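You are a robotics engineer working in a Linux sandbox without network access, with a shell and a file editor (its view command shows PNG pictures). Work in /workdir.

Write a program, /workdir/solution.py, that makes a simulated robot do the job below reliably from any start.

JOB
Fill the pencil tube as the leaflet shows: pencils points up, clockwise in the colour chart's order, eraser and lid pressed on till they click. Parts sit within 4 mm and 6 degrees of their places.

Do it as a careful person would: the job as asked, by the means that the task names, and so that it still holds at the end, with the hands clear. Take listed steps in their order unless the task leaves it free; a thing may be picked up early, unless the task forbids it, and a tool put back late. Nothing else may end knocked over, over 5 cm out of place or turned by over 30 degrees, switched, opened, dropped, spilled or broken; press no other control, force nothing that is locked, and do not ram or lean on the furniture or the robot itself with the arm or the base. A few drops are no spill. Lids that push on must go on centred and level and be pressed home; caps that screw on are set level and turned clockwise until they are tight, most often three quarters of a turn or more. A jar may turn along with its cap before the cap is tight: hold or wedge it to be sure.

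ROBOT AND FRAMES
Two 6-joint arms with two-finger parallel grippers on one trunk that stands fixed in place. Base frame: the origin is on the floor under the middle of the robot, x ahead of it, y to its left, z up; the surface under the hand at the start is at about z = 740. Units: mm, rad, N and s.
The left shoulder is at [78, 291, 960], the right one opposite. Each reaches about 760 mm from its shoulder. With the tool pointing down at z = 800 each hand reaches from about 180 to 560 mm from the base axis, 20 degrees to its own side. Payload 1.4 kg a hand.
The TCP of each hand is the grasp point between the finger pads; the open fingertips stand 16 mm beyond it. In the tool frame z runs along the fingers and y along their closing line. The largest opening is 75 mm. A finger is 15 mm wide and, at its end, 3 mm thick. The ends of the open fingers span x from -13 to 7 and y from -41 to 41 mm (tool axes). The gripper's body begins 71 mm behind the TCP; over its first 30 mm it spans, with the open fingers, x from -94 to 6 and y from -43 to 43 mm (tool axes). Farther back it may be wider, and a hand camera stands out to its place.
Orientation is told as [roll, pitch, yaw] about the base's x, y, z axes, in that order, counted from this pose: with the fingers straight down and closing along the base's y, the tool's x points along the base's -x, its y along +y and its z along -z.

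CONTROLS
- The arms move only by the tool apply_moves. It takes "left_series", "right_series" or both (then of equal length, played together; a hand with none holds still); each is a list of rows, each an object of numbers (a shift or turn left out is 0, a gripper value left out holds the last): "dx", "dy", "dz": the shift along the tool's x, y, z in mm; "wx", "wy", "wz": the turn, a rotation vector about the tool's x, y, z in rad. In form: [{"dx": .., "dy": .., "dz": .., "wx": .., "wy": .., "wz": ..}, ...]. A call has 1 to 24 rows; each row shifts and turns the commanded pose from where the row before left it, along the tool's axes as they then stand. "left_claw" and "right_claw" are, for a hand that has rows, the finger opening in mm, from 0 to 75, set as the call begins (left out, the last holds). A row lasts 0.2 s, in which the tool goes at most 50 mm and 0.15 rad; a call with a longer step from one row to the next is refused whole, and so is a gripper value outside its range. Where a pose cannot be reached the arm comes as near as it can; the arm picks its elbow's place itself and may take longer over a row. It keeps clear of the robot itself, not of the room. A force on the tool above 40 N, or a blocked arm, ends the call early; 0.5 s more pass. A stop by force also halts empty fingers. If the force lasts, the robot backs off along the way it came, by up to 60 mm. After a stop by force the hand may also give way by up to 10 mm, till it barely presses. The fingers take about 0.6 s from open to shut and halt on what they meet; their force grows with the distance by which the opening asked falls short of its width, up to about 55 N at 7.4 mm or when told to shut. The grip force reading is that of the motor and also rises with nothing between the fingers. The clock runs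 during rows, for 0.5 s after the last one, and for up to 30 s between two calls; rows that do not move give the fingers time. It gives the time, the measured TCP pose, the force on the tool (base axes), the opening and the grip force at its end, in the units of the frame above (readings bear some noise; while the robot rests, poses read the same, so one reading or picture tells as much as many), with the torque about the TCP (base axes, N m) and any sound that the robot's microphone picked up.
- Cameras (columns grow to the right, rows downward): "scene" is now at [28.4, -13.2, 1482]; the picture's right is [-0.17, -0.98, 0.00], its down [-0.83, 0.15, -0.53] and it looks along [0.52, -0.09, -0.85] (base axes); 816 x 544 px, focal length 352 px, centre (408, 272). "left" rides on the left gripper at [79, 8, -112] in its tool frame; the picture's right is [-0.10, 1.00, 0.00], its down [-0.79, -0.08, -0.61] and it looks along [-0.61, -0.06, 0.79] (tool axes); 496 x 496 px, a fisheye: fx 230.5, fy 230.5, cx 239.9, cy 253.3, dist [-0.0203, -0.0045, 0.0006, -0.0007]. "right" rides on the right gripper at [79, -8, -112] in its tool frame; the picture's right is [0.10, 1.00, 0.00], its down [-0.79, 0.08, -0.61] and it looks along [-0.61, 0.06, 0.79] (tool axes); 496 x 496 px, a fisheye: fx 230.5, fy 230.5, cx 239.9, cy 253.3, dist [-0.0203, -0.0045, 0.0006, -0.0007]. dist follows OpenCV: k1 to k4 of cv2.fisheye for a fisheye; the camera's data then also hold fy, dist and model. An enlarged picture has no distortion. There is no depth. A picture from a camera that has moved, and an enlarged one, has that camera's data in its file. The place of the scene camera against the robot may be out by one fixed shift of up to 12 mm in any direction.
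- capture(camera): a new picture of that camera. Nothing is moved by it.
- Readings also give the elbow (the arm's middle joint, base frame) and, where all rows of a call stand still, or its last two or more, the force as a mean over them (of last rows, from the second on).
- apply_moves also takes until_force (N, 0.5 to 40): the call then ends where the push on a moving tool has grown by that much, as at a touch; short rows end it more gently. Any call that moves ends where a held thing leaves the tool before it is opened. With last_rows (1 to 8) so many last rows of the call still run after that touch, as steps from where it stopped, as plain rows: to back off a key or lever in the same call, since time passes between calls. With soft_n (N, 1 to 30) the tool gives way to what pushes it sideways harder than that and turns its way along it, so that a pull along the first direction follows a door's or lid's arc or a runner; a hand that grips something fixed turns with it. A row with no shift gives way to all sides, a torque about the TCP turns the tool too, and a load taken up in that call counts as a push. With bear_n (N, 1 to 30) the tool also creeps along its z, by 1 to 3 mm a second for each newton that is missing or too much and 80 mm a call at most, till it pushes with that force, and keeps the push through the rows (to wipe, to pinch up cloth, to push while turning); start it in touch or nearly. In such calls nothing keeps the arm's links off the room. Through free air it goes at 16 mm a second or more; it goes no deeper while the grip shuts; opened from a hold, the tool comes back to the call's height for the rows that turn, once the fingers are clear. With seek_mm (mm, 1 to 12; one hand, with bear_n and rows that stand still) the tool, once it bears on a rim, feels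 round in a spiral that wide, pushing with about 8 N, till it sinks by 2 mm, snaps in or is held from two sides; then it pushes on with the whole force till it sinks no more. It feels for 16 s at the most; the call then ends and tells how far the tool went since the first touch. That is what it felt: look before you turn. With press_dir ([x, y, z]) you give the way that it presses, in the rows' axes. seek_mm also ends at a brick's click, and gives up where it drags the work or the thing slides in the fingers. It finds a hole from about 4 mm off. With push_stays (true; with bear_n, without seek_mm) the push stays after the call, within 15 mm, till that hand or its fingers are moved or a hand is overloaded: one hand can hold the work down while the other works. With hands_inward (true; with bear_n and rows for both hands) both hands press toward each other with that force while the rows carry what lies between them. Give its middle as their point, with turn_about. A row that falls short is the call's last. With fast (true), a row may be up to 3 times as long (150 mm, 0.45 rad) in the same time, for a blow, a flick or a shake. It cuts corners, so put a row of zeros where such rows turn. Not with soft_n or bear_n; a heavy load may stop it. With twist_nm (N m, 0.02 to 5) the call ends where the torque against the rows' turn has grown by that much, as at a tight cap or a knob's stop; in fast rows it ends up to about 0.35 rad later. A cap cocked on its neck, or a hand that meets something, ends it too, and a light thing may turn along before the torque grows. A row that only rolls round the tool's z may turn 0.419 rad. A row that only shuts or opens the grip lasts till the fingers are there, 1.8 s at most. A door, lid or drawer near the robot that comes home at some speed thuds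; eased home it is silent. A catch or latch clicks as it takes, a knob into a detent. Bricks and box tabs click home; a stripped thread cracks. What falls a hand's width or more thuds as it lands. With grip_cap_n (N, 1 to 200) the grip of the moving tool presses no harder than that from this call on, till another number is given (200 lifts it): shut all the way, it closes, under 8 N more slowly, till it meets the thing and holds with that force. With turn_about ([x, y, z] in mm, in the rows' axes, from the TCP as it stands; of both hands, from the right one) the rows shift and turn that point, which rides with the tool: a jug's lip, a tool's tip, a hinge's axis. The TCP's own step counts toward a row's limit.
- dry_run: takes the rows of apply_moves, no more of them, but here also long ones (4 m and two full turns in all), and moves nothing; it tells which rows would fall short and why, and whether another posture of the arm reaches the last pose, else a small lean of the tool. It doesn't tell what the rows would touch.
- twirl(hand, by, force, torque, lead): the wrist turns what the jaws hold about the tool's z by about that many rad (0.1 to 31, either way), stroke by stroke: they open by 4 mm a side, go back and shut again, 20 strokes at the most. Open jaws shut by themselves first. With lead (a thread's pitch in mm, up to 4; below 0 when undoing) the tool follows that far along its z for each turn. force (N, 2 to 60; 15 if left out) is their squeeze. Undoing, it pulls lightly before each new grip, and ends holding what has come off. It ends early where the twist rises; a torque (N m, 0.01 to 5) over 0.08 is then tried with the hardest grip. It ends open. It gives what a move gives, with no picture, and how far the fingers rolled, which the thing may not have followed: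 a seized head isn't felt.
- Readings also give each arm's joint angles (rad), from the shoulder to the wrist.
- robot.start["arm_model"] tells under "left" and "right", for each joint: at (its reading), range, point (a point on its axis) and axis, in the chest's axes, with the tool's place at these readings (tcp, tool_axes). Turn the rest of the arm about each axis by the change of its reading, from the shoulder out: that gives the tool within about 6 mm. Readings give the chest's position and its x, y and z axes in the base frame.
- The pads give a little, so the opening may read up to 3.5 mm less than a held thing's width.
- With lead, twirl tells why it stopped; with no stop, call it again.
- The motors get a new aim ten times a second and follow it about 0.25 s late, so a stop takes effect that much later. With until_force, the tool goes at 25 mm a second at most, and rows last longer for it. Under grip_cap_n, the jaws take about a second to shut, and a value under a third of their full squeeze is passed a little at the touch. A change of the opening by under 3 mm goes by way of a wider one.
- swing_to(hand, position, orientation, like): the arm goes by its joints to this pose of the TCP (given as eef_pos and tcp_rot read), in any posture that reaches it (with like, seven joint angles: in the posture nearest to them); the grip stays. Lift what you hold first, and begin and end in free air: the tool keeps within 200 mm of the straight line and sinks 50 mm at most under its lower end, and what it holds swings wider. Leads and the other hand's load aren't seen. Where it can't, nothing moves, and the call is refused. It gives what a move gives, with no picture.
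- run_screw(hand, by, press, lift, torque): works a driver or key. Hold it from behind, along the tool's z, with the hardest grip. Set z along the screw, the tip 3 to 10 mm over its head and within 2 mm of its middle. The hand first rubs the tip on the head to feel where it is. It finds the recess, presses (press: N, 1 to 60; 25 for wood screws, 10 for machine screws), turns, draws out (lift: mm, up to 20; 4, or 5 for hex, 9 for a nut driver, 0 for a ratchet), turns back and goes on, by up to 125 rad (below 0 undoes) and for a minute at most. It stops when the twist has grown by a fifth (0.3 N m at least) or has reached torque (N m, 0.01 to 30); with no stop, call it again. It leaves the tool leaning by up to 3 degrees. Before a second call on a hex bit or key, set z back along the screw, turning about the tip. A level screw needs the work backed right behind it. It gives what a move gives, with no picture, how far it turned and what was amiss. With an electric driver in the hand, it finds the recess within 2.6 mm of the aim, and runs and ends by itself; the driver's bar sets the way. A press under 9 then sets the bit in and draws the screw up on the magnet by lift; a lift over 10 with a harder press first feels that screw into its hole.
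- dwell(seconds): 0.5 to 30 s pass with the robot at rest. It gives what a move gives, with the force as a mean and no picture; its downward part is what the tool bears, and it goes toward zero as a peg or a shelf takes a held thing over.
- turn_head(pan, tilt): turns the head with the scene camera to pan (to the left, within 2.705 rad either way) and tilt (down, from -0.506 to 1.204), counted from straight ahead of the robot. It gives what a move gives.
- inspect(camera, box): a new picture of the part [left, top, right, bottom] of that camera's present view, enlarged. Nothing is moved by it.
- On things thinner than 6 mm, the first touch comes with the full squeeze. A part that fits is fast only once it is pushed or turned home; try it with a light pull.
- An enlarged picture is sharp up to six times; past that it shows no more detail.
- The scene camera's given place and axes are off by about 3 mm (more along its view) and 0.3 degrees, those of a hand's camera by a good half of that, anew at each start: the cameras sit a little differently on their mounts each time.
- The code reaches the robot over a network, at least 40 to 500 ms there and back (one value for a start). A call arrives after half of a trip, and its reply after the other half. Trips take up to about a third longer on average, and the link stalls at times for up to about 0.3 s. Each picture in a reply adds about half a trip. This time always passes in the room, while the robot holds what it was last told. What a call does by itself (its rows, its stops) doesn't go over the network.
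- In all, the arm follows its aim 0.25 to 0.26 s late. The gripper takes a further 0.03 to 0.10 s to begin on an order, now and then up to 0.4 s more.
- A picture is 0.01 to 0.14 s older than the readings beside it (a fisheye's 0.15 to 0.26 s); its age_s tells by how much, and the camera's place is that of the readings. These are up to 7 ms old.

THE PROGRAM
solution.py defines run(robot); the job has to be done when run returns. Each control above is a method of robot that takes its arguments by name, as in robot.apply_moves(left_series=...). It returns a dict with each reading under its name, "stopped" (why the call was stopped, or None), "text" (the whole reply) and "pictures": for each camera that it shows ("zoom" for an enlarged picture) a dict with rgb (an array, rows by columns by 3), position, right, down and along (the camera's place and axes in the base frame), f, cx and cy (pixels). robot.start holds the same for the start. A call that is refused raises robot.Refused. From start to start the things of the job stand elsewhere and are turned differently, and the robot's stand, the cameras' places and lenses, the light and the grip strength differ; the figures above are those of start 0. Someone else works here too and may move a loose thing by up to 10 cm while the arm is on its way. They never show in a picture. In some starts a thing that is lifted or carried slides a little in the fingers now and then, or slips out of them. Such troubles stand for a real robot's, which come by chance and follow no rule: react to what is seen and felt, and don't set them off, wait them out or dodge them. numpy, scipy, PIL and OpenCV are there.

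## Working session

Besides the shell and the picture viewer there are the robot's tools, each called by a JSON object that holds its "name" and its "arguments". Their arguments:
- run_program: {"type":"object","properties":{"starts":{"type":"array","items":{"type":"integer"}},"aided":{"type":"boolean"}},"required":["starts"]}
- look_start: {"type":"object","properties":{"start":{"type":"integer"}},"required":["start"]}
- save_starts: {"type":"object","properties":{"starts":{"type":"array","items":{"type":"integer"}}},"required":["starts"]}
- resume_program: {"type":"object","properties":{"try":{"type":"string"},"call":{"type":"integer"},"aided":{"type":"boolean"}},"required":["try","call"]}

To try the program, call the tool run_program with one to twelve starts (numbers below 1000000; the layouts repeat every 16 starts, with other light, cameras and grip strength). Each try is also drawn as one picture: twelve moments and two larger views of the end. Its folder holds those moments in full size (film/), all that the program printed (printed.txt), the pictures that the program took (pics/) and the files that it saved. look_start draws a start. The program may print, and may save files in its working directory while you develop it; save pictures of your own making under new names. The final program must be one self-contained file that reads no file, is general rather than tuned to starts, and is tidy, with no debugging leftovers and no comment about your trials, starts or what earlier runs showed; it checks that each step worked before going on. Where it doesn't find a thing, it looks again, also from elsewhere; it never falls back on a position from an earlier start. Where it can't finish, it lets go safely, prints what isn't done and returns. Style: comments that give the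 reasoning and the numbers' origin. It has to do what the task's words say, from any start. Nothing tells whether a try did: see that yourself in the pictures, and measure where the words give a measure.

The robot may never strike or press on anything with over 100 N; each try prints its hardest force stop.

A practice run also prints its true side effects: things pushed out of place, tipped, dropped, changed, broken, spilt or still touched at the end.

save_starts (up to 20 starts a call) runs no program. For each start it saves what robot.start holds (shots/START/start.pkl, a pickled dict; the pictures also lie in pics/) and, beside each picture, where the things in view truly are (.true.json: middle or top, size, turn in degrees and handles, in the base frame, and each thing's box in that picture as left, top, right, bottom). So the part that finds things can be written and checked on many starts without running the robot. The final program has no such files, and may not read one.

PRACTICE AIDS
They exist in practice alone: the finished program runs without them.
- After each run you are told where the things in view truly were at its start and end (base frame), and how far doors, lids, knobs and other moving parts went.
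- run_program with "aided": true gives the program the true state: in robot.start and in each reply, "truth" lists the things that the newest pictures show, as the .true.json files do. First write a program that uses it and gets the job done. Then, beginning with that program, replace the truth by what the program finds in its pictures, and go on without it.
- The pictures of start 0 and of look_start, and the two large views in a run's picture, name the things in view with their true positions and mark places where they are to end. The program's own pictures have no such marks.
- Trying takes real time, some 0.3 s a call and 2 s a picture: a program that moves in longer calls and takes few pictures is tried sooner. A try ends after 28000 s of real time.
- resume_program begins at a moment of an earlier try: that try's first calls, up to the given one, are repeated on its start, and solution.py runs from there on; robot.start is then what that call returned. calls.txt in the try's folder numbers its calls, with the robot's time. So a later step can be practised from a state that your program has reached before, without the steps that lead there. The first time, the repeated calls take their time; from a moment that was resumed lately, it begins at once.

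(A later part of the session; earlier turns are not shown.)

{"name": "run_program", "arguments": {"starts": [80,90,91,84]}}

```text
start 80: the program ran to its end; ended at 930 s after 505 calls; force stops 0; side effects: pt insert is still touched; picture: runs/032_start80/film.png
truly, at the start (base frame, mm): round stone holder middle [500.0, -155.0, 755.0], turned -93.0 degrees; short card tube middle [336.0, -186.0, 784.0], turned -6.0 degrees; ten-hole insert middle [665.0, -321.0, 796.0], turned 175.0 degrees; red drawing pencil middle [519.0, 103.0, 761.0], turned -89.0 degrees; orange drawing pencil middle [521.0, 7.0, 761.0], turned -89.0 degrees; yellow drawing pencil middle [519.0, 175.0, 761.0], turned -89.0 degrees; green drawing pencil middle [520.0, 55.0, 761.0], turned -89.0 degrees; teal drawing pencil middle [521.0, -41.0, 761.0], turned -89.0 degrees; blue drawing pencil middle [519.0, 127.0, 761.0], turned -89.0 degrees; purple drawing pencil middle [520.0, 31.0, 761.0], turned -89.0 degrees; pink drawing pencil middle [519.0, 151.0, 761.0], turned -89.0 degrees; brown drawing pencil middle [521.0, -17.0, 761.0], turned -89.0 degrees; black drawing pencil middle [520.0, 79.0, 761.0], turned -89.0 degrees; round cap eraser middle [642.0, -141.0, 752.0], turned 79.0 degrees; tall clear lid middle [569.0, -530.0, 801.0], turned -104.0 degrees; pencil tray middle [520.0, 67.0, 750.0], turned -89.0 degrees
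truly, at the end (base frame, mm): round stone holder middle [500.0, -155.0, 755.0], turned -93.0 degrees; short card tube middle [500.0, -156.0, 794.0], turned -9.0 degrees; ten-hole insert middle [397.0, 13.0, 796.0], turned -71.0 degrees; red drawing pencil middle [519.0, 103.0, 761.0], turned -89.0 degrees; orange drawing pencil middle [521.0, 7.0, 761.0], turned -89.0 degrees; yellow drawing pencil middle [519.0, 175.0, 761.0], turned -89.0 degrees; green drawing pencil middle [520.0, 55.0, 761.0], turned -89.0 degrees; teal drawing pencil middle [521.0, -41.0, 761.0], turned -89.0 degrees; blue drawing pencil middle [519.0, 127.0, 761.0], turned -89.0 degrees; purple drawing pencil middle [520.0, 31.0, 761.0], turned -89.0 degrees; pink drawing pencil middle [519.0, 151.0, 761.0], turned -89.0 degrees; brown drawing pencil middle [521.0, -17.0, 761.0], turned -89.0 degrees; black drawing pencil middle [520.0, 79.0, 761.0], turned -89.0 degrees; round cap eraser middle [642.0, -141.0, 752.0], turned 79.0 degrees; tall clear lid middle [569.0, -530.0, 801.0], turned -104.0 degrees; pencil tray middle [520.0, 67.0, 750.0], turned -89.0 degrees
86 insert: the right arm was stopped: test drop
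181 insert: the right hand was held up
220 insert: the right hand was held up
259 insert: the right hand was held up
298 insert: the right hand was held up
337 insert: the right hand was held up
376 insert: the right hand was held up
389 insert: the tube is not where it was
505 Not fitted: insert, eraser, red, orange, yellow, green, teal, blue, purple, pink, brown, black, lid

start 90: the program ran to its end; ended at 427 s after 303 calls; force stops 0; side effects: none; picture: runs/032_start90/film.png
truly, at the start (base frame, mm): round stone holder middle [525.0, -152.0, 755.0], turned -86.0 degrees; short card tube middle [384.0, -123.0, 784.0], turned -180.0 degrees; ten-hole insert middle [525.0, -390.0, 802.0], turned -107.0 degrees; red drawing pencil middle [528.0, 99.0, 761.0], turned -90.0 degrees; orange drawing pencil middle [528.0, 3.0, 761.0], turned -90.0 degrees; yellow drawing pencil middle [528.0, 171.0, 761.0], turned -90.0 degrees; green drawing pencil middle [528.0, 51.0, 761.0], turned -90.0 degrees; teal drawing pencil middle [528.0, -45.0, 761.0], turned -90.0 degrees; blue drawing pencil middle [528.0, 123.0, 761.0], turned -90.0 degrees; purple drawing pencil middle [528.0, 27.0, 761.0], turned -90.0 degrees; pink drawing pencil middle [528.0, 147.0, 761.0], turned -90.0 degrees; brown drawing pencil middle [528.0, -21.0, 761.0], turned -90.0 degrees; black drawing pencil middle [528.0, 75.0, 761.0], turned -90.0 degrees; round cap eraser middle [440.0, -369.0, 758.0], turned -158.0 degrees; tall clear lid middle [645.0, -165.0, 801.0], turned 12.0 degrees; tube tray middle [514.0, -348.0, 747.0], turned -94.0 degrees
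truly, at the end (base frame, mm): round stone holder middle [525.0, -152.0, 755.0], turned -86.0 degrees; short card tube middle [526.0, -151.0, 794.0], turned -159.0 degrees; ten-hole insert middle [526.0, -151.0, 810.0], turned 161.0 degrees; red drawing pencil middle [528.0, 99.0, 761.0], turned -90.0 degrees; orange drawing pencil middle [528.0, 3.0, 761.0], turned -90.0 degrees; yellow drawing pencil middle [528.0, 171.0, 761.0], turned -90.0 degrees; green drawing pencil middle [528.0, 51.0, 761.0], turned -90.0 degrees; teal drawing pencil middle [528.0, -45.0, 761.0], turned -90.0 degrees; blue drawing pencil middle [528.0, 123.0, 761.0], turned -90.0 degrees; purple drawing pencil middle [528.0, 27.0, 761.0], turned -90.0 degrees; pink drawing pencil middle [528.0, 147.0, 761.0], turned -90.0 degrees; brown drawing pencil middle [528.0, -21.0, 761.0], turned -90.0 degrees; black drawing pencil middle [528.0, 75.0, 761.0], turned -90.0 degrees; round cap eraser middle [526.0, -151.0, 870.0], turned -96.0 degrees; tall clear lid middle [526.0, -151.0, 879.0], turned 37.0 degrees; teal t-shirt middle [524.0, -720.0, 775.0]
103 insert: the right arm was stopped: test drop
201 eraser: the right arm was stopped: test drop
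303 The pencil tube is filled and closed.

start 91: the program ran to its end; ended at 726 s after 438 calls; force stops 0; side effects: none; picture: runs/032_start91/film.png
truly, at the start (base frame, mm): round stone holder middle [516.0, -101.0, 755.0], turned 92.0 degrees; short card tube middle [534.0, -219.0, 790.0], turned 43.0 degrees; ten-hole insert middle [370.0, -318.0, 796.0], turned 13.0 degrees; red drawing pencil middle [537.0, 154.0, 761.0], turned -82.0 degrees; orange drawing pencil middle [551.0, 59.0, 761.0], turned -82.0 degrees; yellow drawing pencil middle [527.0, 226.0, 761.0], turned -82.0 degrees; green drawing pencil middle [544.0, 107.0, 761.0], turned -82.0 degrees; teal drawing pencil middle [558.0, 12.0, 761.0], turned -82.0 degrees; blue drawing pencil middle [534.0, 178.0, 761.0], turned -82.0 degrees; purple drawing pencil middle [548.0, 83.0, 761.0], turned -82.0 degrees; pink drawing pencil middle [530.0, 202.0, 761.0], turned -82.0 degrees; brown drawing pencil middle [555.0, 36.0, 761.0], turned -82.0 degrees; black drawing pencil middle [541.0, 131.0, 761.0], turned -82.0 degrees; round cap eraser middle [603.0, -162.0, 752.0], turned -163.0 degrees; tall clear lid middle [640.0, -312.0, 801.0], turned -114.0 degrees; tube tray middle [515.0, -290.0, 747.0], turned -90.0 degrees
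truly, at the end (base frame, mm): round stone holder middle [516.0, -101.0, 755.0], turned 92.0 degrees; short card tube middle [516.0, -101.0, 794.0], turned 83.0 degrees; ten-hole insert middle [516.0, -101.0, 810.0], turned -117.0 degrees; red drawing pencil middle [537.0, 154.0, 761.0], turned -82.0 degrees; orange drawing pencil middle [551.0, 59.0, 761.0], turned -82.0 degrees; yellow drawing pencil middle [527.0, 226.0, 761.0], turned -82.0 degrees; green drawing pencil middle [544.0, 107.0, 761.0], turned -82.0 degrees; teal drawing pencil middle [558.0, 12.0, 761.0], turned -82.0 degrees; blue drawing pencil middle [534.0, 178.0, 761.0], turned -82.0 degrees; purple drawing pencil middle [548.0, 83.0, 761.0], turned -82.0 degrees; pink drawing pencil middle [530.0, 202.0, 761.0], turned -82.0 degrees; brown drawing pencil middle [555.0, 36.0, 761.0], turned -82.0 degrees; black drawing pencil middle [541.0, 131.0, 761.0], turned -82.0 degrees; round cap eraser middle [516.0, -101.0, 870.0], turned -135.0 degrees; tall clear lid middle [661.0, -483.0, 769.0], turned -109.0 degrees; teal t-shirt middle [524.0, -670.0, 775.0]
81 insert: the right arm was stopped: test drop
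225 eraser: the right arm was stopped: test drop
237 eraser: the right camera does not show the eraser where it was
247 eraser: the right camera does not show the eraser where it was
269 eraser: the right camera does not show the eraser where it was
336 lid: the right arm was stopped: test drop
357 lid: the right camera does not show the lid where it was
367 lid: the right camera does not show the lid where it was
383 lid: the right camera does not show the lid where it was
394 lid: the right camera does not show the lid where it was
405 lid: the right camera does not show the lid where it was
422 lid: the right camera does not show the lid where it was
431 lid: the right camera does not show the lid where it was
438 Not fitted: lid

start 84: the program ran to its end; ended at 625 s after 278 calls; force stops 0; side effects: none; picture: runs/032_start84/film.png
truly, at the start (base frame, mm): round stone holder middle [515.0, -50.0, 755.0], turned -90.0 degrees; short card tube middle [551.0, -214.0, 790.0], turned 44.0 degrees; ten-hole insert middle [484.0, -303.0, 802.0], turned -153.0 degrees; red drawing pencil middle [526.0, 197.0, 761.0], turned -94.0 degrees; orange drawing pencil middle [519.0, 101.0, 761.0], turned -94.0 degrees; yellow drawing pencil middle [531.0, 268.0, 761.0], turned -94.0 degrees; green drawing pencil middle [523.0, 149.0, 761.0], turned -94.0 degrees; teal drawing pencil middle [516.0, 53.0, 761.0], turned -94.0 degrees; blue drawing pencil middle [528.0, 220.0, 761.0], turned -94.0 degrees; purple drawing pencil middle [521.0, 125.0, 761.0], turned -94.0 degrees; pink drawing pencil middle [529.0, 244.0, 761.0], turned -94.0 degrees; brown drawing pencil middle [518.0, 77.0, 761.0], turned -94.0 degrees; black drawing pencil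 middle [524.0, 173.0, 761.0], turned -94.0 degrees; round cap eraser middle [419.0, -77.0, 752.0], turned 163.0 degrees; tall clear lid middle [652.0, -217.0, 801.0], turned -168.0 degrees; pencil tray middle [524.0, 161.0, 750.0], turned -94.0 degrees
truly, at the end (base frame, mm): round stone holder middle [515.0, -50.0, 755.0], turned -90.0 degrees; short card tube middle [516.0, -50.0, 794.0], turned 121.0 degrees; ten-hole insert middle [339.0, 22.0, 765.0], turned -81.0 degrees; red drawing pencil middle [526.0, 197.0, 761.0], turned -94.0 degrees; orange drawing pencil middle [519.0, 101.0, 761.0], turned -94.0 degrees; yellow drawing pencil middle [531.0, 268.0, 761.0], turned -94.0 degrees; green drawing pencil middle [523.0, 149.0, 761.0], turned -94.0 degrees; teal drawing pencil middle [516.0, 53.0, 761.0], turned -94.0 degrees; blue drawing pencil middle [528.0, 220.0, 761.0], turned -94.0 degrees; purple drawing pencil middle [521.0, 125.0, 761.0], turned -94.0 degrees; pink drawing pencil middle [529.0, 244.0, 761.0], turned -94.0 degrees; brown drawing pencil middle [518.0, 77.0, 761.0], turned -94.0 degrees; black drawing pencil middle [524.0, 173.0, 761.0], turned -94.0 degrees; round cap eraser middle [419.0, -77.0, 752.0], turned 163.0 degrees; tall clear lid middle [652.0, -217.0, 801.0], turned -168.0 degrees; teal t-shirt middle [524.0, -620.0, 775.0]
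44 tube: the right arm was stopped: test drop
156 insert: the right arm was stopped: test drop
235 insert: the left camera does not show the insert where it was
253 insert: the left arm cannot reach that far
262 insert: the left arm cannot reach that far
264 insert: the left arm cannot reach that far
266 insert: the left arm cannot reach that far
275 insert: the left arm cannot reach that far
277 insert: the left arm cannot reach that far
278 Not fitted: insert, eraser, red, orange, yellow, green, teal, blue, purple, pink, brown, black, lid
```

```bash
cd /workdir; cp dev/sol_028.py solution.py; seg(){ awk -v a=$2 -v b=$3 '$1+0>=a && $1+0<=b' $1/log.txt | cut -c1-165; }; seg runs/032_start80 84 192 | grep -v -E "^(1[0-2][0-9]|9[0-9])  s"; echo; echo =====84; seg runs/032_start84 190 264 | grep -v "  s[lr] "
```

```text
86 TRAVEL right t=134.8 to [ 514.2 -187.2 1013.5] room 1.09 w75.0 
86 PRINT insert: the right arm was stopped: test drop
86 == recover
87 CLAW right (0, 25) w0.0 grip 11.0 F[3.3 0.6 0.8] 
89 CLAW right (12.0,) w12.0 grip 0.1 F[2.2 0.2 0.6] 
93 TRAVEL right t=151.5 to [ 253.3 -536.8 1051.9] room 0.74 w12.0 
95 LOOK scene f2017 holder:q0.79/94 d0.2 
95 == fit insert
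103 CONFIRM insert True g0.90 [ 616.8 -439.7  772.9]
103 == take insert 75
104 TRAVEL right t=191.9 to [ 622.4 -443.6  858. ] room 0.73 w74.7 
105 LOOK right f714 insert:q0.93/58 d5.9 
107 LOOK right f751 insert:q0.92/58 d1.1 
109 LOOK right f684 insert:q0.97/58 d1.8 
114 LOOK right f646 insert:q0.94/58 d1.4 
115 CLAW right (0, 45) w48.6 grip 43.0 F[-4.9  1.5  2.3] 
116 == set_down
117 TRAVEL right t=213.2 to [ 252.3 -538.3 1043. ] room 0.74 w48.6 
119 LOOK right f456 insert:q0.94/58 d1.9 | [-260.4 -351.1  296.6] lean [ 629 -774] sd [ 3.8 15.8 59.3]
122 TRAVEL right t=233.0 to [344.1 -90.1 804.6] room 0.49 w48.7 
128 CLAW right (75,) w74.4 grip 0.1 F[-2.5 -0.7  1.6] 
130  sr 8.0 5.8 -9.7 20.7 > 2.0 -0.7 1.1 r 4 -6 -3 
132 TRAVEL right t=252.9 to [ 258.2 -542.7 1056.8] room 0.74 w74.4 
134 LOOK scene f2017 insert:q0.50/184 d2.8 
134 == take insert 75
136 TRAVEL right t=264.4 to [328.1 -45.1 817.5] room 0.36 w74.4 
137 LOOK right f507 insert:q0.57/122 d3.7 
138  sr 2.5 12.0 -18.5 -30.5 > 2.1 1.8 4.5 r -1 -5 -2 
139  sr 2.5 2.1 1.8 4.5 > 0.8 1.0 3.7 r -3 -5 -12 
140  sr 2.5 0.8 1.0 3.7 > -0.1 -0.3 -0.8 r -8 -0 -13 
141 LOOK right f536 insert:q0.54/86 d1.2 
142  sr 1.8 6.0 -14.6 -19.1 > 0.3 -1.7 -0.9 r -1 1 -46 
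143 LOOK right f505 insert:q0.52/80 d0.6 
144 CLAW right (0, 45) w48.8 grip 45.1 F[1.  3.2 1.3] 
145  sr 8.0 0.0 0.0 35.0 > -0.6 1.1 2.2 r -3 -3 -11 
145 == set_down
147 TRAVEL right t=286.0 to [ 252.9 -539.7 1044.5] room 0.74 w48.3 
149 LOOK right f405 insert:q0.60/70 d2.0 | [-238.3 -383.5  237. ] lean [ 267 -234] sd [59.   7.2 22.4]
151 TRAVEL right t=300.2 to [382.9  -6.6 838.6] room 0.58 w48.3 
152  sr 2.0 1.5 1.3 -15.4 > -5.5 -5.4 -10.8 r -31 31 2 
153  sr 2.0 -2.0 -2.1 -13.1 > -7.3 -7.2 -12.9 r -37 41 -1 
154  sr 2.0 -4.6 -4.7 -13.0 > -4.4 -5.4 -12.7 r -37 40 -3 
155  sr 2.0 -4.5 -5.0 -12.8 > -6.1 -5.3 -12.4 r -40 43 3 
156  sr 2.0 -5.3 -5.1 -12.6 > -5.3 -6.1 -12.4 r -44 45 1 
157  sr 2.0 -5.3 -5.6 -12.5 > -5.7 -5.6 -12.5 r -44 46 1 
158  sr 2.0 -5.5 -5.6 -12.5 > -6.1 -5.9 -12.3 r -46 47 3 
159  sr 2.0 -5.8 -5.8 -12.4 > -5.3 -6.7 -13.0 r -45 48 -1 
160  sr 2.0 -5.6 -6.2 -12.7 > -6.4 -6.0 -13.0 r -44 49 3 
161  sr 2.0 -6.0 -6.1 -12.9 > -6.3 -6.1 -13.1 r -43 47 3 
162  sr 2.0 -6.1 -6.1 -13.0 > -6.1 -6.7 -13.2 r -40 45 1 
163  sr 2.0 -6.1 -6.4 -13.1 > -6.6 -6.2 -13.0 r -40 45 3 
164  sr 2.0 -6.3 -6.3 -13.0 > -6.1 -7.0 -13.3 r -39 43 1 
165  sr 2.0 -6.2 -6.7 -13.2 > -7.2 -5.6 -13.1 r -38 42 5 
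166  sr 2.0 -6.7 -6.1 -13.1 > -6.1 -6.9 -13.1 r -38 42 3 
167  sr 2.0 -6.4 -6.5 -13.1 > -6.7 -6.2 -13.1 r -38 42 4 
168  sr 2.0 -6.6 -6.4 -13.1 > -7.2 -5.8 -13.2 r -37 43 5 
169  sr 2.0 -6.9 -6.1 -13.2 > -6.2 -7.1 -13.2 r -37 43 3 
170  sr 2.0 -6.5 -6.6 -13.2 > -6.5 -6.7 -13.3 r -37 42 3 
171  sr 2.0 -6.5 -6.6 -13.2 > -6.5 -6.7 -13.2 r -37 42 3 
172  sr 2.0 -6.5 -6.7 -13.2 > -6.5 -6.7 -13.1 r -35 41 4 
173  sr 2.0 -6.5 -6.7 -13.2 > -6.3 -6.9 -13.1 r -35 41 4 
174  sr 2.0 -6.4 -6.8 -13.1 > -7.3 -6.0 -13.0 r -35 41 6 
175  sr 2.0 -6.9 -6.4 -13.1 > -6.6 -6.7 -13.2 r -35 41 5 
176  sr 2.0 -6.7 -6.5 -13.1 > -6.5 -7.1 -13.2 r -35 41 3 
177  sr 2.0 -6.6 -6.8 -13.2 > -7.0 -6.5 -13.1 r -33 40 4 
178  sr 2.0 -6.8 -6.7 -13.1 > -6.2 -7.5 -13.1 r -32 38 3 
179  sr 2.0 -6.5 -7.1 -13.1 > -6.8 -7.0 -13.1 r -32 38 4 
180  sr 2.0 -6.7 -7.0 -13.1 > -7.1 -6.6 -13.2 r -31 38 4 
181  sr 2.0 -6.9 -6.8 -13.2 > -6.5 -7.0 -11.8 r -30 36 3 
181 PRINT insert: the right hand was held up
181 == recover
182 CLAW right (0, 45) w48.3 grip 45.1 F[-1.7 -1.5 10.5] 
185 TRAVEL right t=355.0 to [ 251.  -537.8 1043.7] room 0.74 w48.3 
187 LOOK scene f2024 holder:q0.80/93 d0.1 
187 == fit insert
187 == set_down
188 LOOK right f417 insert:q0.60/70 d0.3 | [-239.7 -382.8  238.4] lean [ 273 -238] sd [59.   7.5 22.8]
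190 TRAVEL right t=373.9 to [388.7  -5.2 846.3] room 0.58 w48.3 
191  sr 2.0 -1.4 0.5 -19.3 > -1.6 -0.9 -7.3 r -13 16 4 
192  sr 2.0 -1.5 -0.2 -13.3 > -5.2 -4.9 -12.6 r -37 40 2 

=====84
195 CLAW right (75,) w74.8 grip 0.0 F[-0.4  0.9  0.7] 
198 TRAVEL right t=406.3 to [ 258.  -540.7 1052. ] room 0.74 w74.8 
200 LOOK scene f2166 insert:q0.71/186 d8.2 
200 == take insert 75
202 TRAVEL left t=419.7 to [ 286.2 -116.4  857.7] room 0.26 w74.6 
203 LOOK left f587 insert:q0.82/124 d8.9 
205 LOOK left f589 insert:q0.86/88 d1.4 
208 LOOK left f551 insert:q0.90/84 d1.3 
211 LOOK left f518 insert:q0.80/76 d1.2 
212 CLAW left (0, 45) w48.7 grip 42.2 F[-0.8  1.8  3.3] 
213 == set_down
215 TRAVEL left t=448.0 to [ 251.9  527.  1034.7] room 0.74 w48.7 
217 LOOK left f403 insert:q0.95/66 d1.4 | [-627.6  -73.1  226.1] lean [-259  495] sd [53.8 58.3 48.4]
219 TRAVEL left t=465.6 to [266.6   1.7 812.5] room 0.69 w48.7 
227 CLAW left (75,) w74.6 grip 0.2 F[0.2 0.1 0.5] 
231 TRAVEL left t=487.5 to [ 251.4  528.7 1042.6] room 0.74 w74.6 
233 LOOK scene f2158 insert:q0.85/86 d4.3 
233 == take insert 75
234 TRAVEL left t=495.3 to [339.9  30.8 852. ] room 0.29 w74.6 
235 LOOK left f602 insert:q0.15/185 d8.1 
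235 PRINT insert: the left camera does not show the insert where it was
235 == recover
237 CLAW left (75,) w74.6 grip 0.0 F[-6.2  2.5  0.6] 
241 TRAVEL left t=508.4 to [ 252.7  526.9 1043.6] room 0.74 w74.6 
243 LOOK scene f2166 holder:q0.82/94 d0.1 
243 == fit insert
244 LOOK scene f2158 insert:q0.16/86 d2.2 
245 LOOK scene f2158 insert:q0.15/86 d3.4 
253 CONFIRM insert True g0.90 [286.6   9.5 763.9]
253 == take insert 75
253 PRINT insert: the left arm cannot reach that far
253 == recover
254 LOOK scene f2166 holder:q0.82/94 d0.1 
254 == fit insert
262 CONFIRM insert True g0.90 [286.5   9.5 764. ]
262 == take insert 75
262 PRINT insert: the left arm cannot reach that far
262 == recover
263 LOOK scene f2166 holder:q0.82/94 d0.1 
263 == fit insert
264 LOOK scene f2158 insert:q0.85/84 d0.6 
264 == take insert 75
264 PRINT insert: the left arm cannot reach that far
264 == recover
```

```bash
cd /workdir; seg(){ awk -v a=$2 -v b=$3 '$1+0>=a && $1+0<=b' $1/log.txt | cut -c1-165; }; seg runs/032_start91 224 395 | grep -v "  s[lr] " | grep -v -E "^(29[5-9]|30[0-9]|31[0-9]|32[0-9]) "; cat dev/show.py
```

```text
225 TRAVEL right t=373.5 to [ 503.6 -108.4  974.5] room 0.81 w75.0 
225 PRINT eraser: the right arm was stopped: test drop
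225 == recover
226 CLAW right (0, 40) w0.0 grip 45.6 F[ 0.6 -1.   2.2] 
228 CLAW right (12.0,) w12.0 grip 0.2 F[-1.4 -1.4  1.4] 
232 TRAVEL right t=389.4 to [ 242.6 -541.9 1058.9] room 0.74 w12.0 
234 LOOK scene f2135 holder:q0.76/94 d0.2 
234 == fit eraser
235 LOOK scene f2142 eraser:q0.50/34 d12.2 
235 == take eraser 40
236 TRAVEL right t=397.8 to [477.2 -99.6 927.5] room 0.92 w40.2 
237 LOOK right f1662 eraser:q0.34/30 d10.0 
237 PRINT eraser: the right camera does not show the eraser where it was
237 == recover
239 CLAW right (52.2,) w52.1 grip 0.0 F[-0.7 -0.2  0.7] 
242 TRAVEL right t=408.6 to [ 243.3 -543.7 1060.8] room 0.74 w52.1 
244 LOOK scene f2135 holder:q0.78/94 d0.2 
244 == fit eraser
245 LOOK scene f2142 eraser:q0.59/34 d1.9 
245 == take eraser 40
246 TRAVEL right t=417.2 to [ 489.5 -120.4  930.1] room 0.67 w40.2 
247 LOOK right f1603 eraser:q0.37/29 d2.1 
247 PRINT eraser: the right camera does not show the eraser where it was
247 == recover
249 CLAW right (52.2,) w52.1 grip 0.0 F[-0.1 -0.4  0.7] 
253 TRAVEL right t=429.2 to [ 243.5 -542.7 1061.7] room 0.74 w52.1 
255 LOOK scene f2135 holder:q0.78/94 d0.1 
255 == fit eraser
263 CONFIRM eraser True g0.94 [ 594.6 -161.7  742.6]
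263 == take eraser 40
264 TRAVEL right t=445.9 to [ 562.3 -205.1  851.1] room 0.75 w39.8 
265 LOOK right f1637 eraser:q0.91/34 d3.0 
267 LOOK right f1850 eraser:q0.87/34 d1.6 
269 LOOK right f1850 eraser:q0.12/34 d1.6 
269 PRINT eraser: the right camera does not show the eraser where it was
269 == recover
271 CLAW right (51.8,) w51.7 grip 0.1 F[-4.8 -1.3  1.7] 
275 TRAVEL right t=461.8 to [ 243.3 -545.1 1062.4] room 0.74 w51.7 
277 LOOK scene f2135 holder:q0.77/94 d0.1 
277 == fit eraser
278 LOOK scene f2135 eraser:q0.16/34 d4.1 
279 LOOK scene f2135 eraser:q0.12/31 d6.4 
287 CONFIRM eraser True g0.96 [ 675.5 -140.5  742.8]
287 == take eraser 40
288 TRAVEL right t=478.1 to [ 613.5 -169.9  846.2] room 0.98 w40.0 
289 LOOK right f1838 eraser:q0.87/34 d5.0 
291 LOOK right f1850 eraser:q0.84/34 d1.3 
293 LOOK right f1850 eraser:q0.78/36 d0.4 
331 LOOK right f449 lid:q0.73/132 d1.6 
332 CLAW right (0, 25) w57.9 grip 23.5 F[-7.7  0.8  1. ] 
333 == approach 0.8617399510533494
336 TRAVEL right t=542.8 to [ 548.6 -145.4 1025.9] room 0.55 w74.8 
336 PRINT lid: the right arm was stopped: test drop
336 == recover
337 CLAW right (0, 25) w0.2 grip 10.1 F[-2.6  0.  -2.3] 
339 CLAW right (12.2,) w11.9 grip 0.1 F[ 3.5 -0.9  1. ] 
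343 TRAVEL right t=559.2 to [ 243.1 -544.8 1062.7] room 0.74 w11.9 
345 LOOK scene f2135 holder:q0.78/94 d0.1 
345 == fit lid
353 CONFIRM lid False g0.69 [577.4 -18.  772.3]
354 CONFIRM lid False g0.73 [534.5  37.3 772.3]
355 CONFIRM lid True g0.72 [499.5  30.9 769.8]
355 == take lid 75
356 TRAVEL right t=582.6 to [ 523.6 -150.5  865.4] room 0.25 w74.8 
357 LOOK right f470 lid:q0.39/50 d14.9 
357 PRINT lid: the right camera does not show the lid where it was
357 == recover
359 CLAW right (75,) w74.8 grip 0.0 F[-5.   0.3 -0.3] 
362 TRAVEL right t=592.8 to [ 245.4 -542.  1059.2] room 0.74 w74.8 
364 LOOK scene f2135 holder:q0.78/93 d0.1 
364 == fit lid
365 LOOK scene f2135 lid:q0.83/31 d0.2 
365 == take lid 75
366 TRAVEL right t=600.1 to [ 527.7 -149.6  862.5] room 0.25 w74.8 
367 LOOK right f449 lid:q0.24/46 d16.0 
367 PRINT lid: the right camera does not show the lid where it was
367 == recover
369 CLAW right (75,) w74.8 grip 0.1 F[-8.7 -0.7 -1. ] 
371 TRAVEL right t=609.1 to [ 241.6 -542.4 1061.9] room 0.74 w74.8 
373 LOOK scene f2135 holder:q0.79/94 d0.1 
373 == fit lid
381 CONFIRM lid True g0.72 [502.6  31.5 769. ]
381 == take lid 75
382 TRAVEL right t=631.4 to [ 524.8 -147.1  858.7] room 0.25 w74.8 
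383 LOOK right f429 lid:q0.20/46 d16.5 
383 PRINT lid: the right camera does not show the lid where it was
383 == recover
385 CLAW right (75,) w74.8 grip 0.1 F[-4.1 -0.1  0.7] 
389 TRAVEL right t=642.4 to [ 245.3 -539.2 1062.1] room 0.74 w74.8 
391 LOOK scene f2135 holder:q0.80/94 d0.1 
391 == fit lid
392 LOOK scene f2135 lid:q0.77/30 d3.1 
392 == take lid 75
393 TRAVEL right t=649.5 to [ 525.8 -147.1  862.6] room 0.25 w74.8 
394 LOOK right f426 lid:q0.45/54 d17.3 
394 PRINT lid: the right camera does not show the lid where it was
394 == recover
from t1 import *
import sys,zlib,glob
def get(run,n):
    cam,names,d,wood,w0,w1=pickle.loads(zlib.decompress(open(glob.glob(f'/workdir/runs/{run}/L/{n:04d}.pkl')[0],'rb').read()))
    d['rgb']=cv2.imdecode(d['rgb'],1)[:,:,::-1];return cam,names,Picture(cam,d,wood),pickle.loads(w0),pickle.loads(w1)
if __name__=='__main__':
    ims=[];L=[]
    for a in sys.argv[1:]:
        if '_' in a: run=a.replace('_','_start');continue
        n=int(a.rstrip('r'));cam,names,pic,w0,w=get(run,n);im=draw(w,pic,[x for x in names if w.knows(x)],scale=2,robot=a[-1]=='r');L.append(f'{run} {n}')
        ims.append(im[:,(im.shape[1]-im.shape[0])//2:][:,:im.shape[0]])
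    mont(ims,'/workdir/v/a.jpg',3 if len(ims)!=4 else 2,500 if len(ims)>4 else 600,L)
```

```bash
cd /workdir/dev; python3 show.py 032_80 134 137 149 032_84 200 032_91 355 357; cat parts/2_shapes.py; seg(){ awk -v a=$2 -v b=$3 '$1+0>=a && $1+0<=b' $1/log.txt | cut -c1-165; }; seg ../runs/032_start84 156 200 | grep -v "  s[lr] "; seg ../runs/032_start80 120 130
```

```text
# ------------------------------------------------------------------ the parts

Outline = namedtuple("Outline", "points tangents outward spins")
SMOOTH, LINE = 0, 1  # a profile's corner shows only against the background, or always


class Shape:
    """A part that is round about its z axis, with z = 0 at its foot.

    profiles: runs of (radius, height, SMOOTH or LINE), outward along the underside, then up
    shells:   (inner radius, outer radius, foot, top) of what is solid and cannot be seen through
    clear:    further shells, which can be seen through
    paints:   (colour, points that show this colour from any side)
    marks:    circles (middle, radius) off the axis, which tell how the part is turned
    loose_edge: by how much the true outline may be wider or narrower all round
    pitch:    the distance between the points on long flanks
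    """

    def __init__(self, profiles, shells, paints, clear=(), marks=(), loose_edge=0.03, pitch=12):
        self.profiles = [np.array(profile, float) for profile in profiles]
        self.shells = np.array(shells, float)
        self.paints = [(colour, np.array(points, float)) for colour, points in paints]
        self.marks, self.loose_edge, self.pitch = marks, loose_edge, pitch
        self.solids = np.array([*shells, *clear], float)
        self.radius, self.height = self.solids[:, 1].max(), self.solids[:, 3].max()
        self.skin = np.vstack([circle(outer, z, int(outer / 2) + 3) for _, outer, foot, top in self.solids
                               for z in np.linspace(foot, top, int((top - foot) // 15) + 2)])

    def outline(self, eye):
        """Points on the lines that the part shows to an eye at this place, hidden or not."""
        rows = [row for profile in self.profiles for row in self.profile_lines(profile, eye)]
        for middle, radius in self.marks:
            if unit(eye - middle)[2] > 0.15:  # edge on, any straight line would pass for them
                rows += [(middle + radius * out, np.cross(Z, out), ZERO, middle) for out in circle(1, 0, 8)]
        return Outline(*np.array(rows).transpose(1, 0, 2))

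    def profile_lines(self, profile, eye):
        toward, distance = unit(eye * [1, 1, 0]), np.hypot(*eye[:2])
        sideways = np.cross(Z, toward)
        corners = profile[:, :2]
        normals = unit(np.diff(corners, axis=0)[:, ::-1] * [1, -1])
        # A band of the surface faces the eye where slope * cos(angle from the eye's side) > least.
        slope = normals[:, 0] * distance
        least = normals[:, 0] * corners[:-1, 0] - normals[:, 1] * (eye[2] - corners[:-1, 1])
        for k in np.flatnonzero(abs(least) < slope):  # bands that turn away: straight flanks
            cosine, run = least[k] / slope[k], corners[k + 1] - corners[k]
            length = np.linalg.norm(run)
            count = int(min(length / 1.5, 4 + length / self.pitch))
            for side in (1, -1):
                out = toward * cosine + sideways * side * np.sqrt(1 - cosine ** 2)
                for r, z in corners[k] + run * (np.arange(count)[:, None] + 0.5) / max(count, 1):
                    yield (out * r + Z * z, unit(out * run[0] + Z * run[1]),
                           out * normals[k, 0] + Z * normals[k, 1], ZERO)
        for k, (r, z, kind) in enumerate(profile[1:-1]):  # corners: arcs, with more points on wide ones
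            count = 2 * int(4 * np.sqrt(r))
            angles = 2 * np.pi * (np.arange(count) + 0.5) / count
            before, after = slope[k:k + 2, None] * np.cos(angles) > least[k:k + 2, None]
            brink, normal = before != after, unit(normals[k] + normals[k + 1])
            outs = np.outer(np.cos(angles), toward) + np.outer(np.sin(angles), sideways)
            rounds = np.outer(np.cos(angles), sideways) - np.outer(np.sin(angles), toward)
            for i in np.flatnonzero(brink | (before & (kind == LINE))):
                yield outs[i] * r + Z * z, rounds[i], (outs[i] * normal[0] + Z * normal[1]) * brink[i], ZERO

    def hides(self, points, eye, margin):
        """Which points (own axes) lie behind the part, grown by margin, as seen from eye."""
        inner, outer, foot, top = (self.shells + margin * np.array([-1, 1, -1, 1])).T[:, :, None]
        ray = eye - points
        rise = np.where(abs(ray[:, 2]) < 1e-6, 1e-6, ray[:, 2])
        first, last = np.sort(np.clip((np.array([foot, top]) - points[:, 2]) / rise, 0, 1), axis=0)
        nearest = -(points[:, :2] * ray[:, :2]).sum(1) / ((ray[:, :2] ** 2).sum(1) + 1e-9)
        at_first, at_last, at_nearest = (np.linalg.norm(points[:, :2] + t[..., None] * ray[:, :2], axis=-1)
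                                         for t in (first, last, np.clip(nearest, first, last)))
        return ((last > first) & (at_nearest < outer) & (np.maximum(at_first, at_last) > inner)).any(0)

    def distance(self, points):
        """The least distance of points (own axes) from the part, taken as solid."""
        _, outer, foot, top = self.solids.T[:, :, None]
        beside = np.hypot(points[:, 0], points[:, 1]) - outer
        beyond = np.maximum(foot - points[:, 2], points[:, 2] - top)
        return np.hypot(np.maximum(beside, 0), np.maximum(beyond, 0)).min()


def on_axis(*heights):
    return [(0, 0, z) for z in heights]


# Colours as red, green and blue over those of the table's wood in the same camera, which
# takes out the light and the camera's cast. All sizes were measured in enlarged pictures.
COLOURS = {"red": (0.9, 0.31, 0.34), "orange": (1.1, 0.69, 0.31), "yellow": (1.12, 1.1, 0.27),
           "green": (0.31, 0.85, 0.51), "teal": (0.21, 0.9, 1.18), "blue": (0.27, 0.47, 1.35),
           "purple": (0.54, 0.39, 1.1), "pink": (1.1, 0.73, 1.24), "brown": (0.52, 0.4, 0.34),
           "black": (0.23, 0.27, 0.31), "stone": (0.64, 0.8, 1.05), "card": (0.98, 0.65, 0.26),
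           "ivory": (0.97, 1.09, 1.3), "rubber": (0.59, 1.05, 1.02), "cedar": (1.05, 1.05, 1.03),
           "wood": (1.0, 1.0, 1.0)}
# Clockwise from above, as the colour chart prints them and as steps 5 to 7 of the leaflet list them.
PENCILS = ("red", "orange", "yellow", "green", "teal", "blue", "purple", "pink", "brown", "black")
STANDING = (0.8, 0.72, 0.63)  # an upright pencil gets less light, and more of it from the wood
HOLES = circle(18.6, 79.8, 10)  # the holes' mouths in the insert, anticlockwise

SHAPES = {
    "holder": Shape([[(0, 0, SMOOTH), (57.5, 0, SMOOTH), (57.5, 26.1, SMOOTH), (56.3, 28.9, SMOOTH),
                      (53.5, 30, SMOOTH), (30.7, 30, LINE), (29.9, 27, SMOOTH), (29.9, 9.4, LINE),
                      (0, 9.4, SMOOTH)]],
                    [(30.7, 57.5, 0, 27), (30.7, 55, 27, 30)], [("stone", circle(44, 30, 12))]),
    "tube": Shape([[(0, 0, SMOOTH), (28.6, 0, SMOOTH), (28.6, 62.6, LINE), (28.6, 65.6, LINE),
                    (28.6, 68, SMOOTH), (27.0, 68, SMOOTH), (27.0, 88, SMOOTH), (25.6, 88, LINE),
                    (25.6, 2, SMOOTH)]],
                  [(25.6, 28.6, 0, 68), (25.6, 27.0, 68, 88), (0, 25.6, 0, 2)],
                  [("card", circle(26.6, 80, 12))]),
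    "insert": Shape([[(0, 0, SMOOTH), (24.8, 0, SMOOTH), (24.8, 79.8, LINE), (6.05, 79.8, SMOOTH),
                      (6.05, 104, SMOOTH), (2.6, 104, SMOOTH), (2.6, 111, SMOOTH), (1.6, 112, SMOOTH),
                      (0, 112, SMOOTH)]],
                    [(0, 24.8, 0, 79.8), (0, 6.05, 79.8, 104), (0, 2.6, 104, 112)],
                    [("ivory", on_axis(10, 20, 30, 40, 85, 92, 99))],
                    marks=[(hole, 5.55) for hole in HOLES]),
    "eraser": Shape([[(2.6, 1.5, SMOOTH), (3.8, 0, LINE), (7.7, 0, SMOOTH), (8.5, 0.8, SMOOTH),
                      (8.5, 21.5, SMOOTH), (7.8, 23.3, SMOOTH), (6.0, 24, SMOOTH), (0, 24, SMOOTH)]],
                    [(0, 8.5, 0, 22), (0, 7, 22, 24)], [("rubber", on_axis(2, 7, 12, 17, 22))]),
    "lid": Shape([[(27.3, 0.4, SMOOTH), (29.2, 0.4, SMOOTH), (29.2, 5.3, LINE), (29.2, 6, SMOOTH)],
                  [(29.3, 113, SMOOTH), (29.3, 114, LINE), (29.3, 122, SMOOTH), (25.4, 122, LINE),
                   (25.4, 120, SMOOTH)]],
                 [(27.3, 29.2, 0.4, 5.3), (25.4, 29.3, 114, 122)], [("card", circle(27.3, 120, 12))],
                 clear=[(27.3, 29.3, 5.3, 114)]),
}
# A pencil is six-sided, 7 mm over the flats and 8 over the corners, so its flanks are loose.
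# Its paint is sampled across its width, or the edge of a facet could pass for a flank.
SHAFT = np.tile(circle(2.6, 0, 5), (5, 1)) + on_axis(*np.linspace(4, 148, 25))
SHAPES.update({
    name: Shape([[(0, 0, SMOOTH), (2.8, 0, SMOOTH), (3.7, 0.9, SMOOTH), (3.7, 156.8, LINE),
                  (0.4, 175, SMOOTH), (0, 175, SMOOTH)]],
                [(0, 3.8, 0, 157), (0, 0.5, 157, 175)],
                [(name, SHAFT), ("cedar", on_axis(162, 166))],
                loose_edge=0.25, pitch=7) for name in PENCILS})

156 TRAVEL right t=291.1 to [ 500.3 -132.   987.7] room 0.74 w75.1 
156 PRINT insert: the right arm was stopped: test drop
156 == recover
157 CLAW right (0, 25) w0.0 grip 34.4 F[-5.2 -1.9 -1.7] 
159 CLAW right (12.0,) w11.9 grip 0.1 F[-4.6 -1.5 -2.2] 
163 TRAVEL right t=307.7 to [ 253.  -542.4 1048.7] room 0.74 w11.9 
165 LOOK scene f2166 holder:q0.82/94 d0.1 
165 == fit insert
173 CONFIRM insert True g0.90 [ 328.5 -439.   763.5]
173 == take insert 75
174 TRAVEL right t=351.8 to [ 303.7 -428.6  823.8] room 0.45 w74.8 
175 LOOK right f599 insert:q0.93/88 d10.8 
178 LOOK right f561 insert:q0.82/122 d0.6 
180 LOOK right f520 insert:q0.87/102 d1.2 
181 CLAW right (0, 45) w48.4 grip 44.8 F[-1.9  0.5  4.1] 
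182 == set_down
183 TRAVEL right t=368.9 to [ 256.9 -537.4 1052.8] room 0.74 w48.4 
185 LOOK right f408 insert:q0.67/85 d1.5 | [ 394.5 -401.4  358.5] lean [-441  -93] sd [50.4 57.6 31.5]
187 TRAVEL right t=387.3 to [ 345.4 -119.5  815.3] room 0.31 w48.4 
195 CLAW right (75,) w74.8 grip 0.0 F[-0.4  0.9  0.7] 
198 TRAVEL right t=406.3 to [ 258.  -540.7 1052. ] room 0.74 w74.8 
200 LOOK scene f2166 insert:q0.71/186 d8.2 
200 == take insert 75
122 TRAVEL right t=233.0 to [344.1 -90.1 804.6] room 0.49 w48.7 
123  sr 2.0 4.1 2.5 -15.4 > 1.9 1.3 1.7 r 10 -1 -0 
124  sr 2.0 6.1 3.9 -13.8 > -0.5 0.8 -0.0 r 1 17 5 
125  sr 1.5 -0.5 0.8 -4.0 > 0.9 2.2 2.5 r 7 3 10 F -1 -1 2 push 0 z 16.9 
126  sr 1.5 0.9 2.2 -4.0 > 0.7 1.8 -3.2 r 6 4 14 F -2 -1 6 push 0 z 16.1 
128 CLAW right (75,) w74.4 grip 0.1 F[-2.5 -0.7  1.6] 
129  sr 8.0 4.7 -10.9 21.7 > 1.1 1.2 -1.0 r 5 -9 -3 
130  sr 8.0 5.8 -9.7 20.7 > 2.0 -0.7 1.1 r 4 -6 -3 
```

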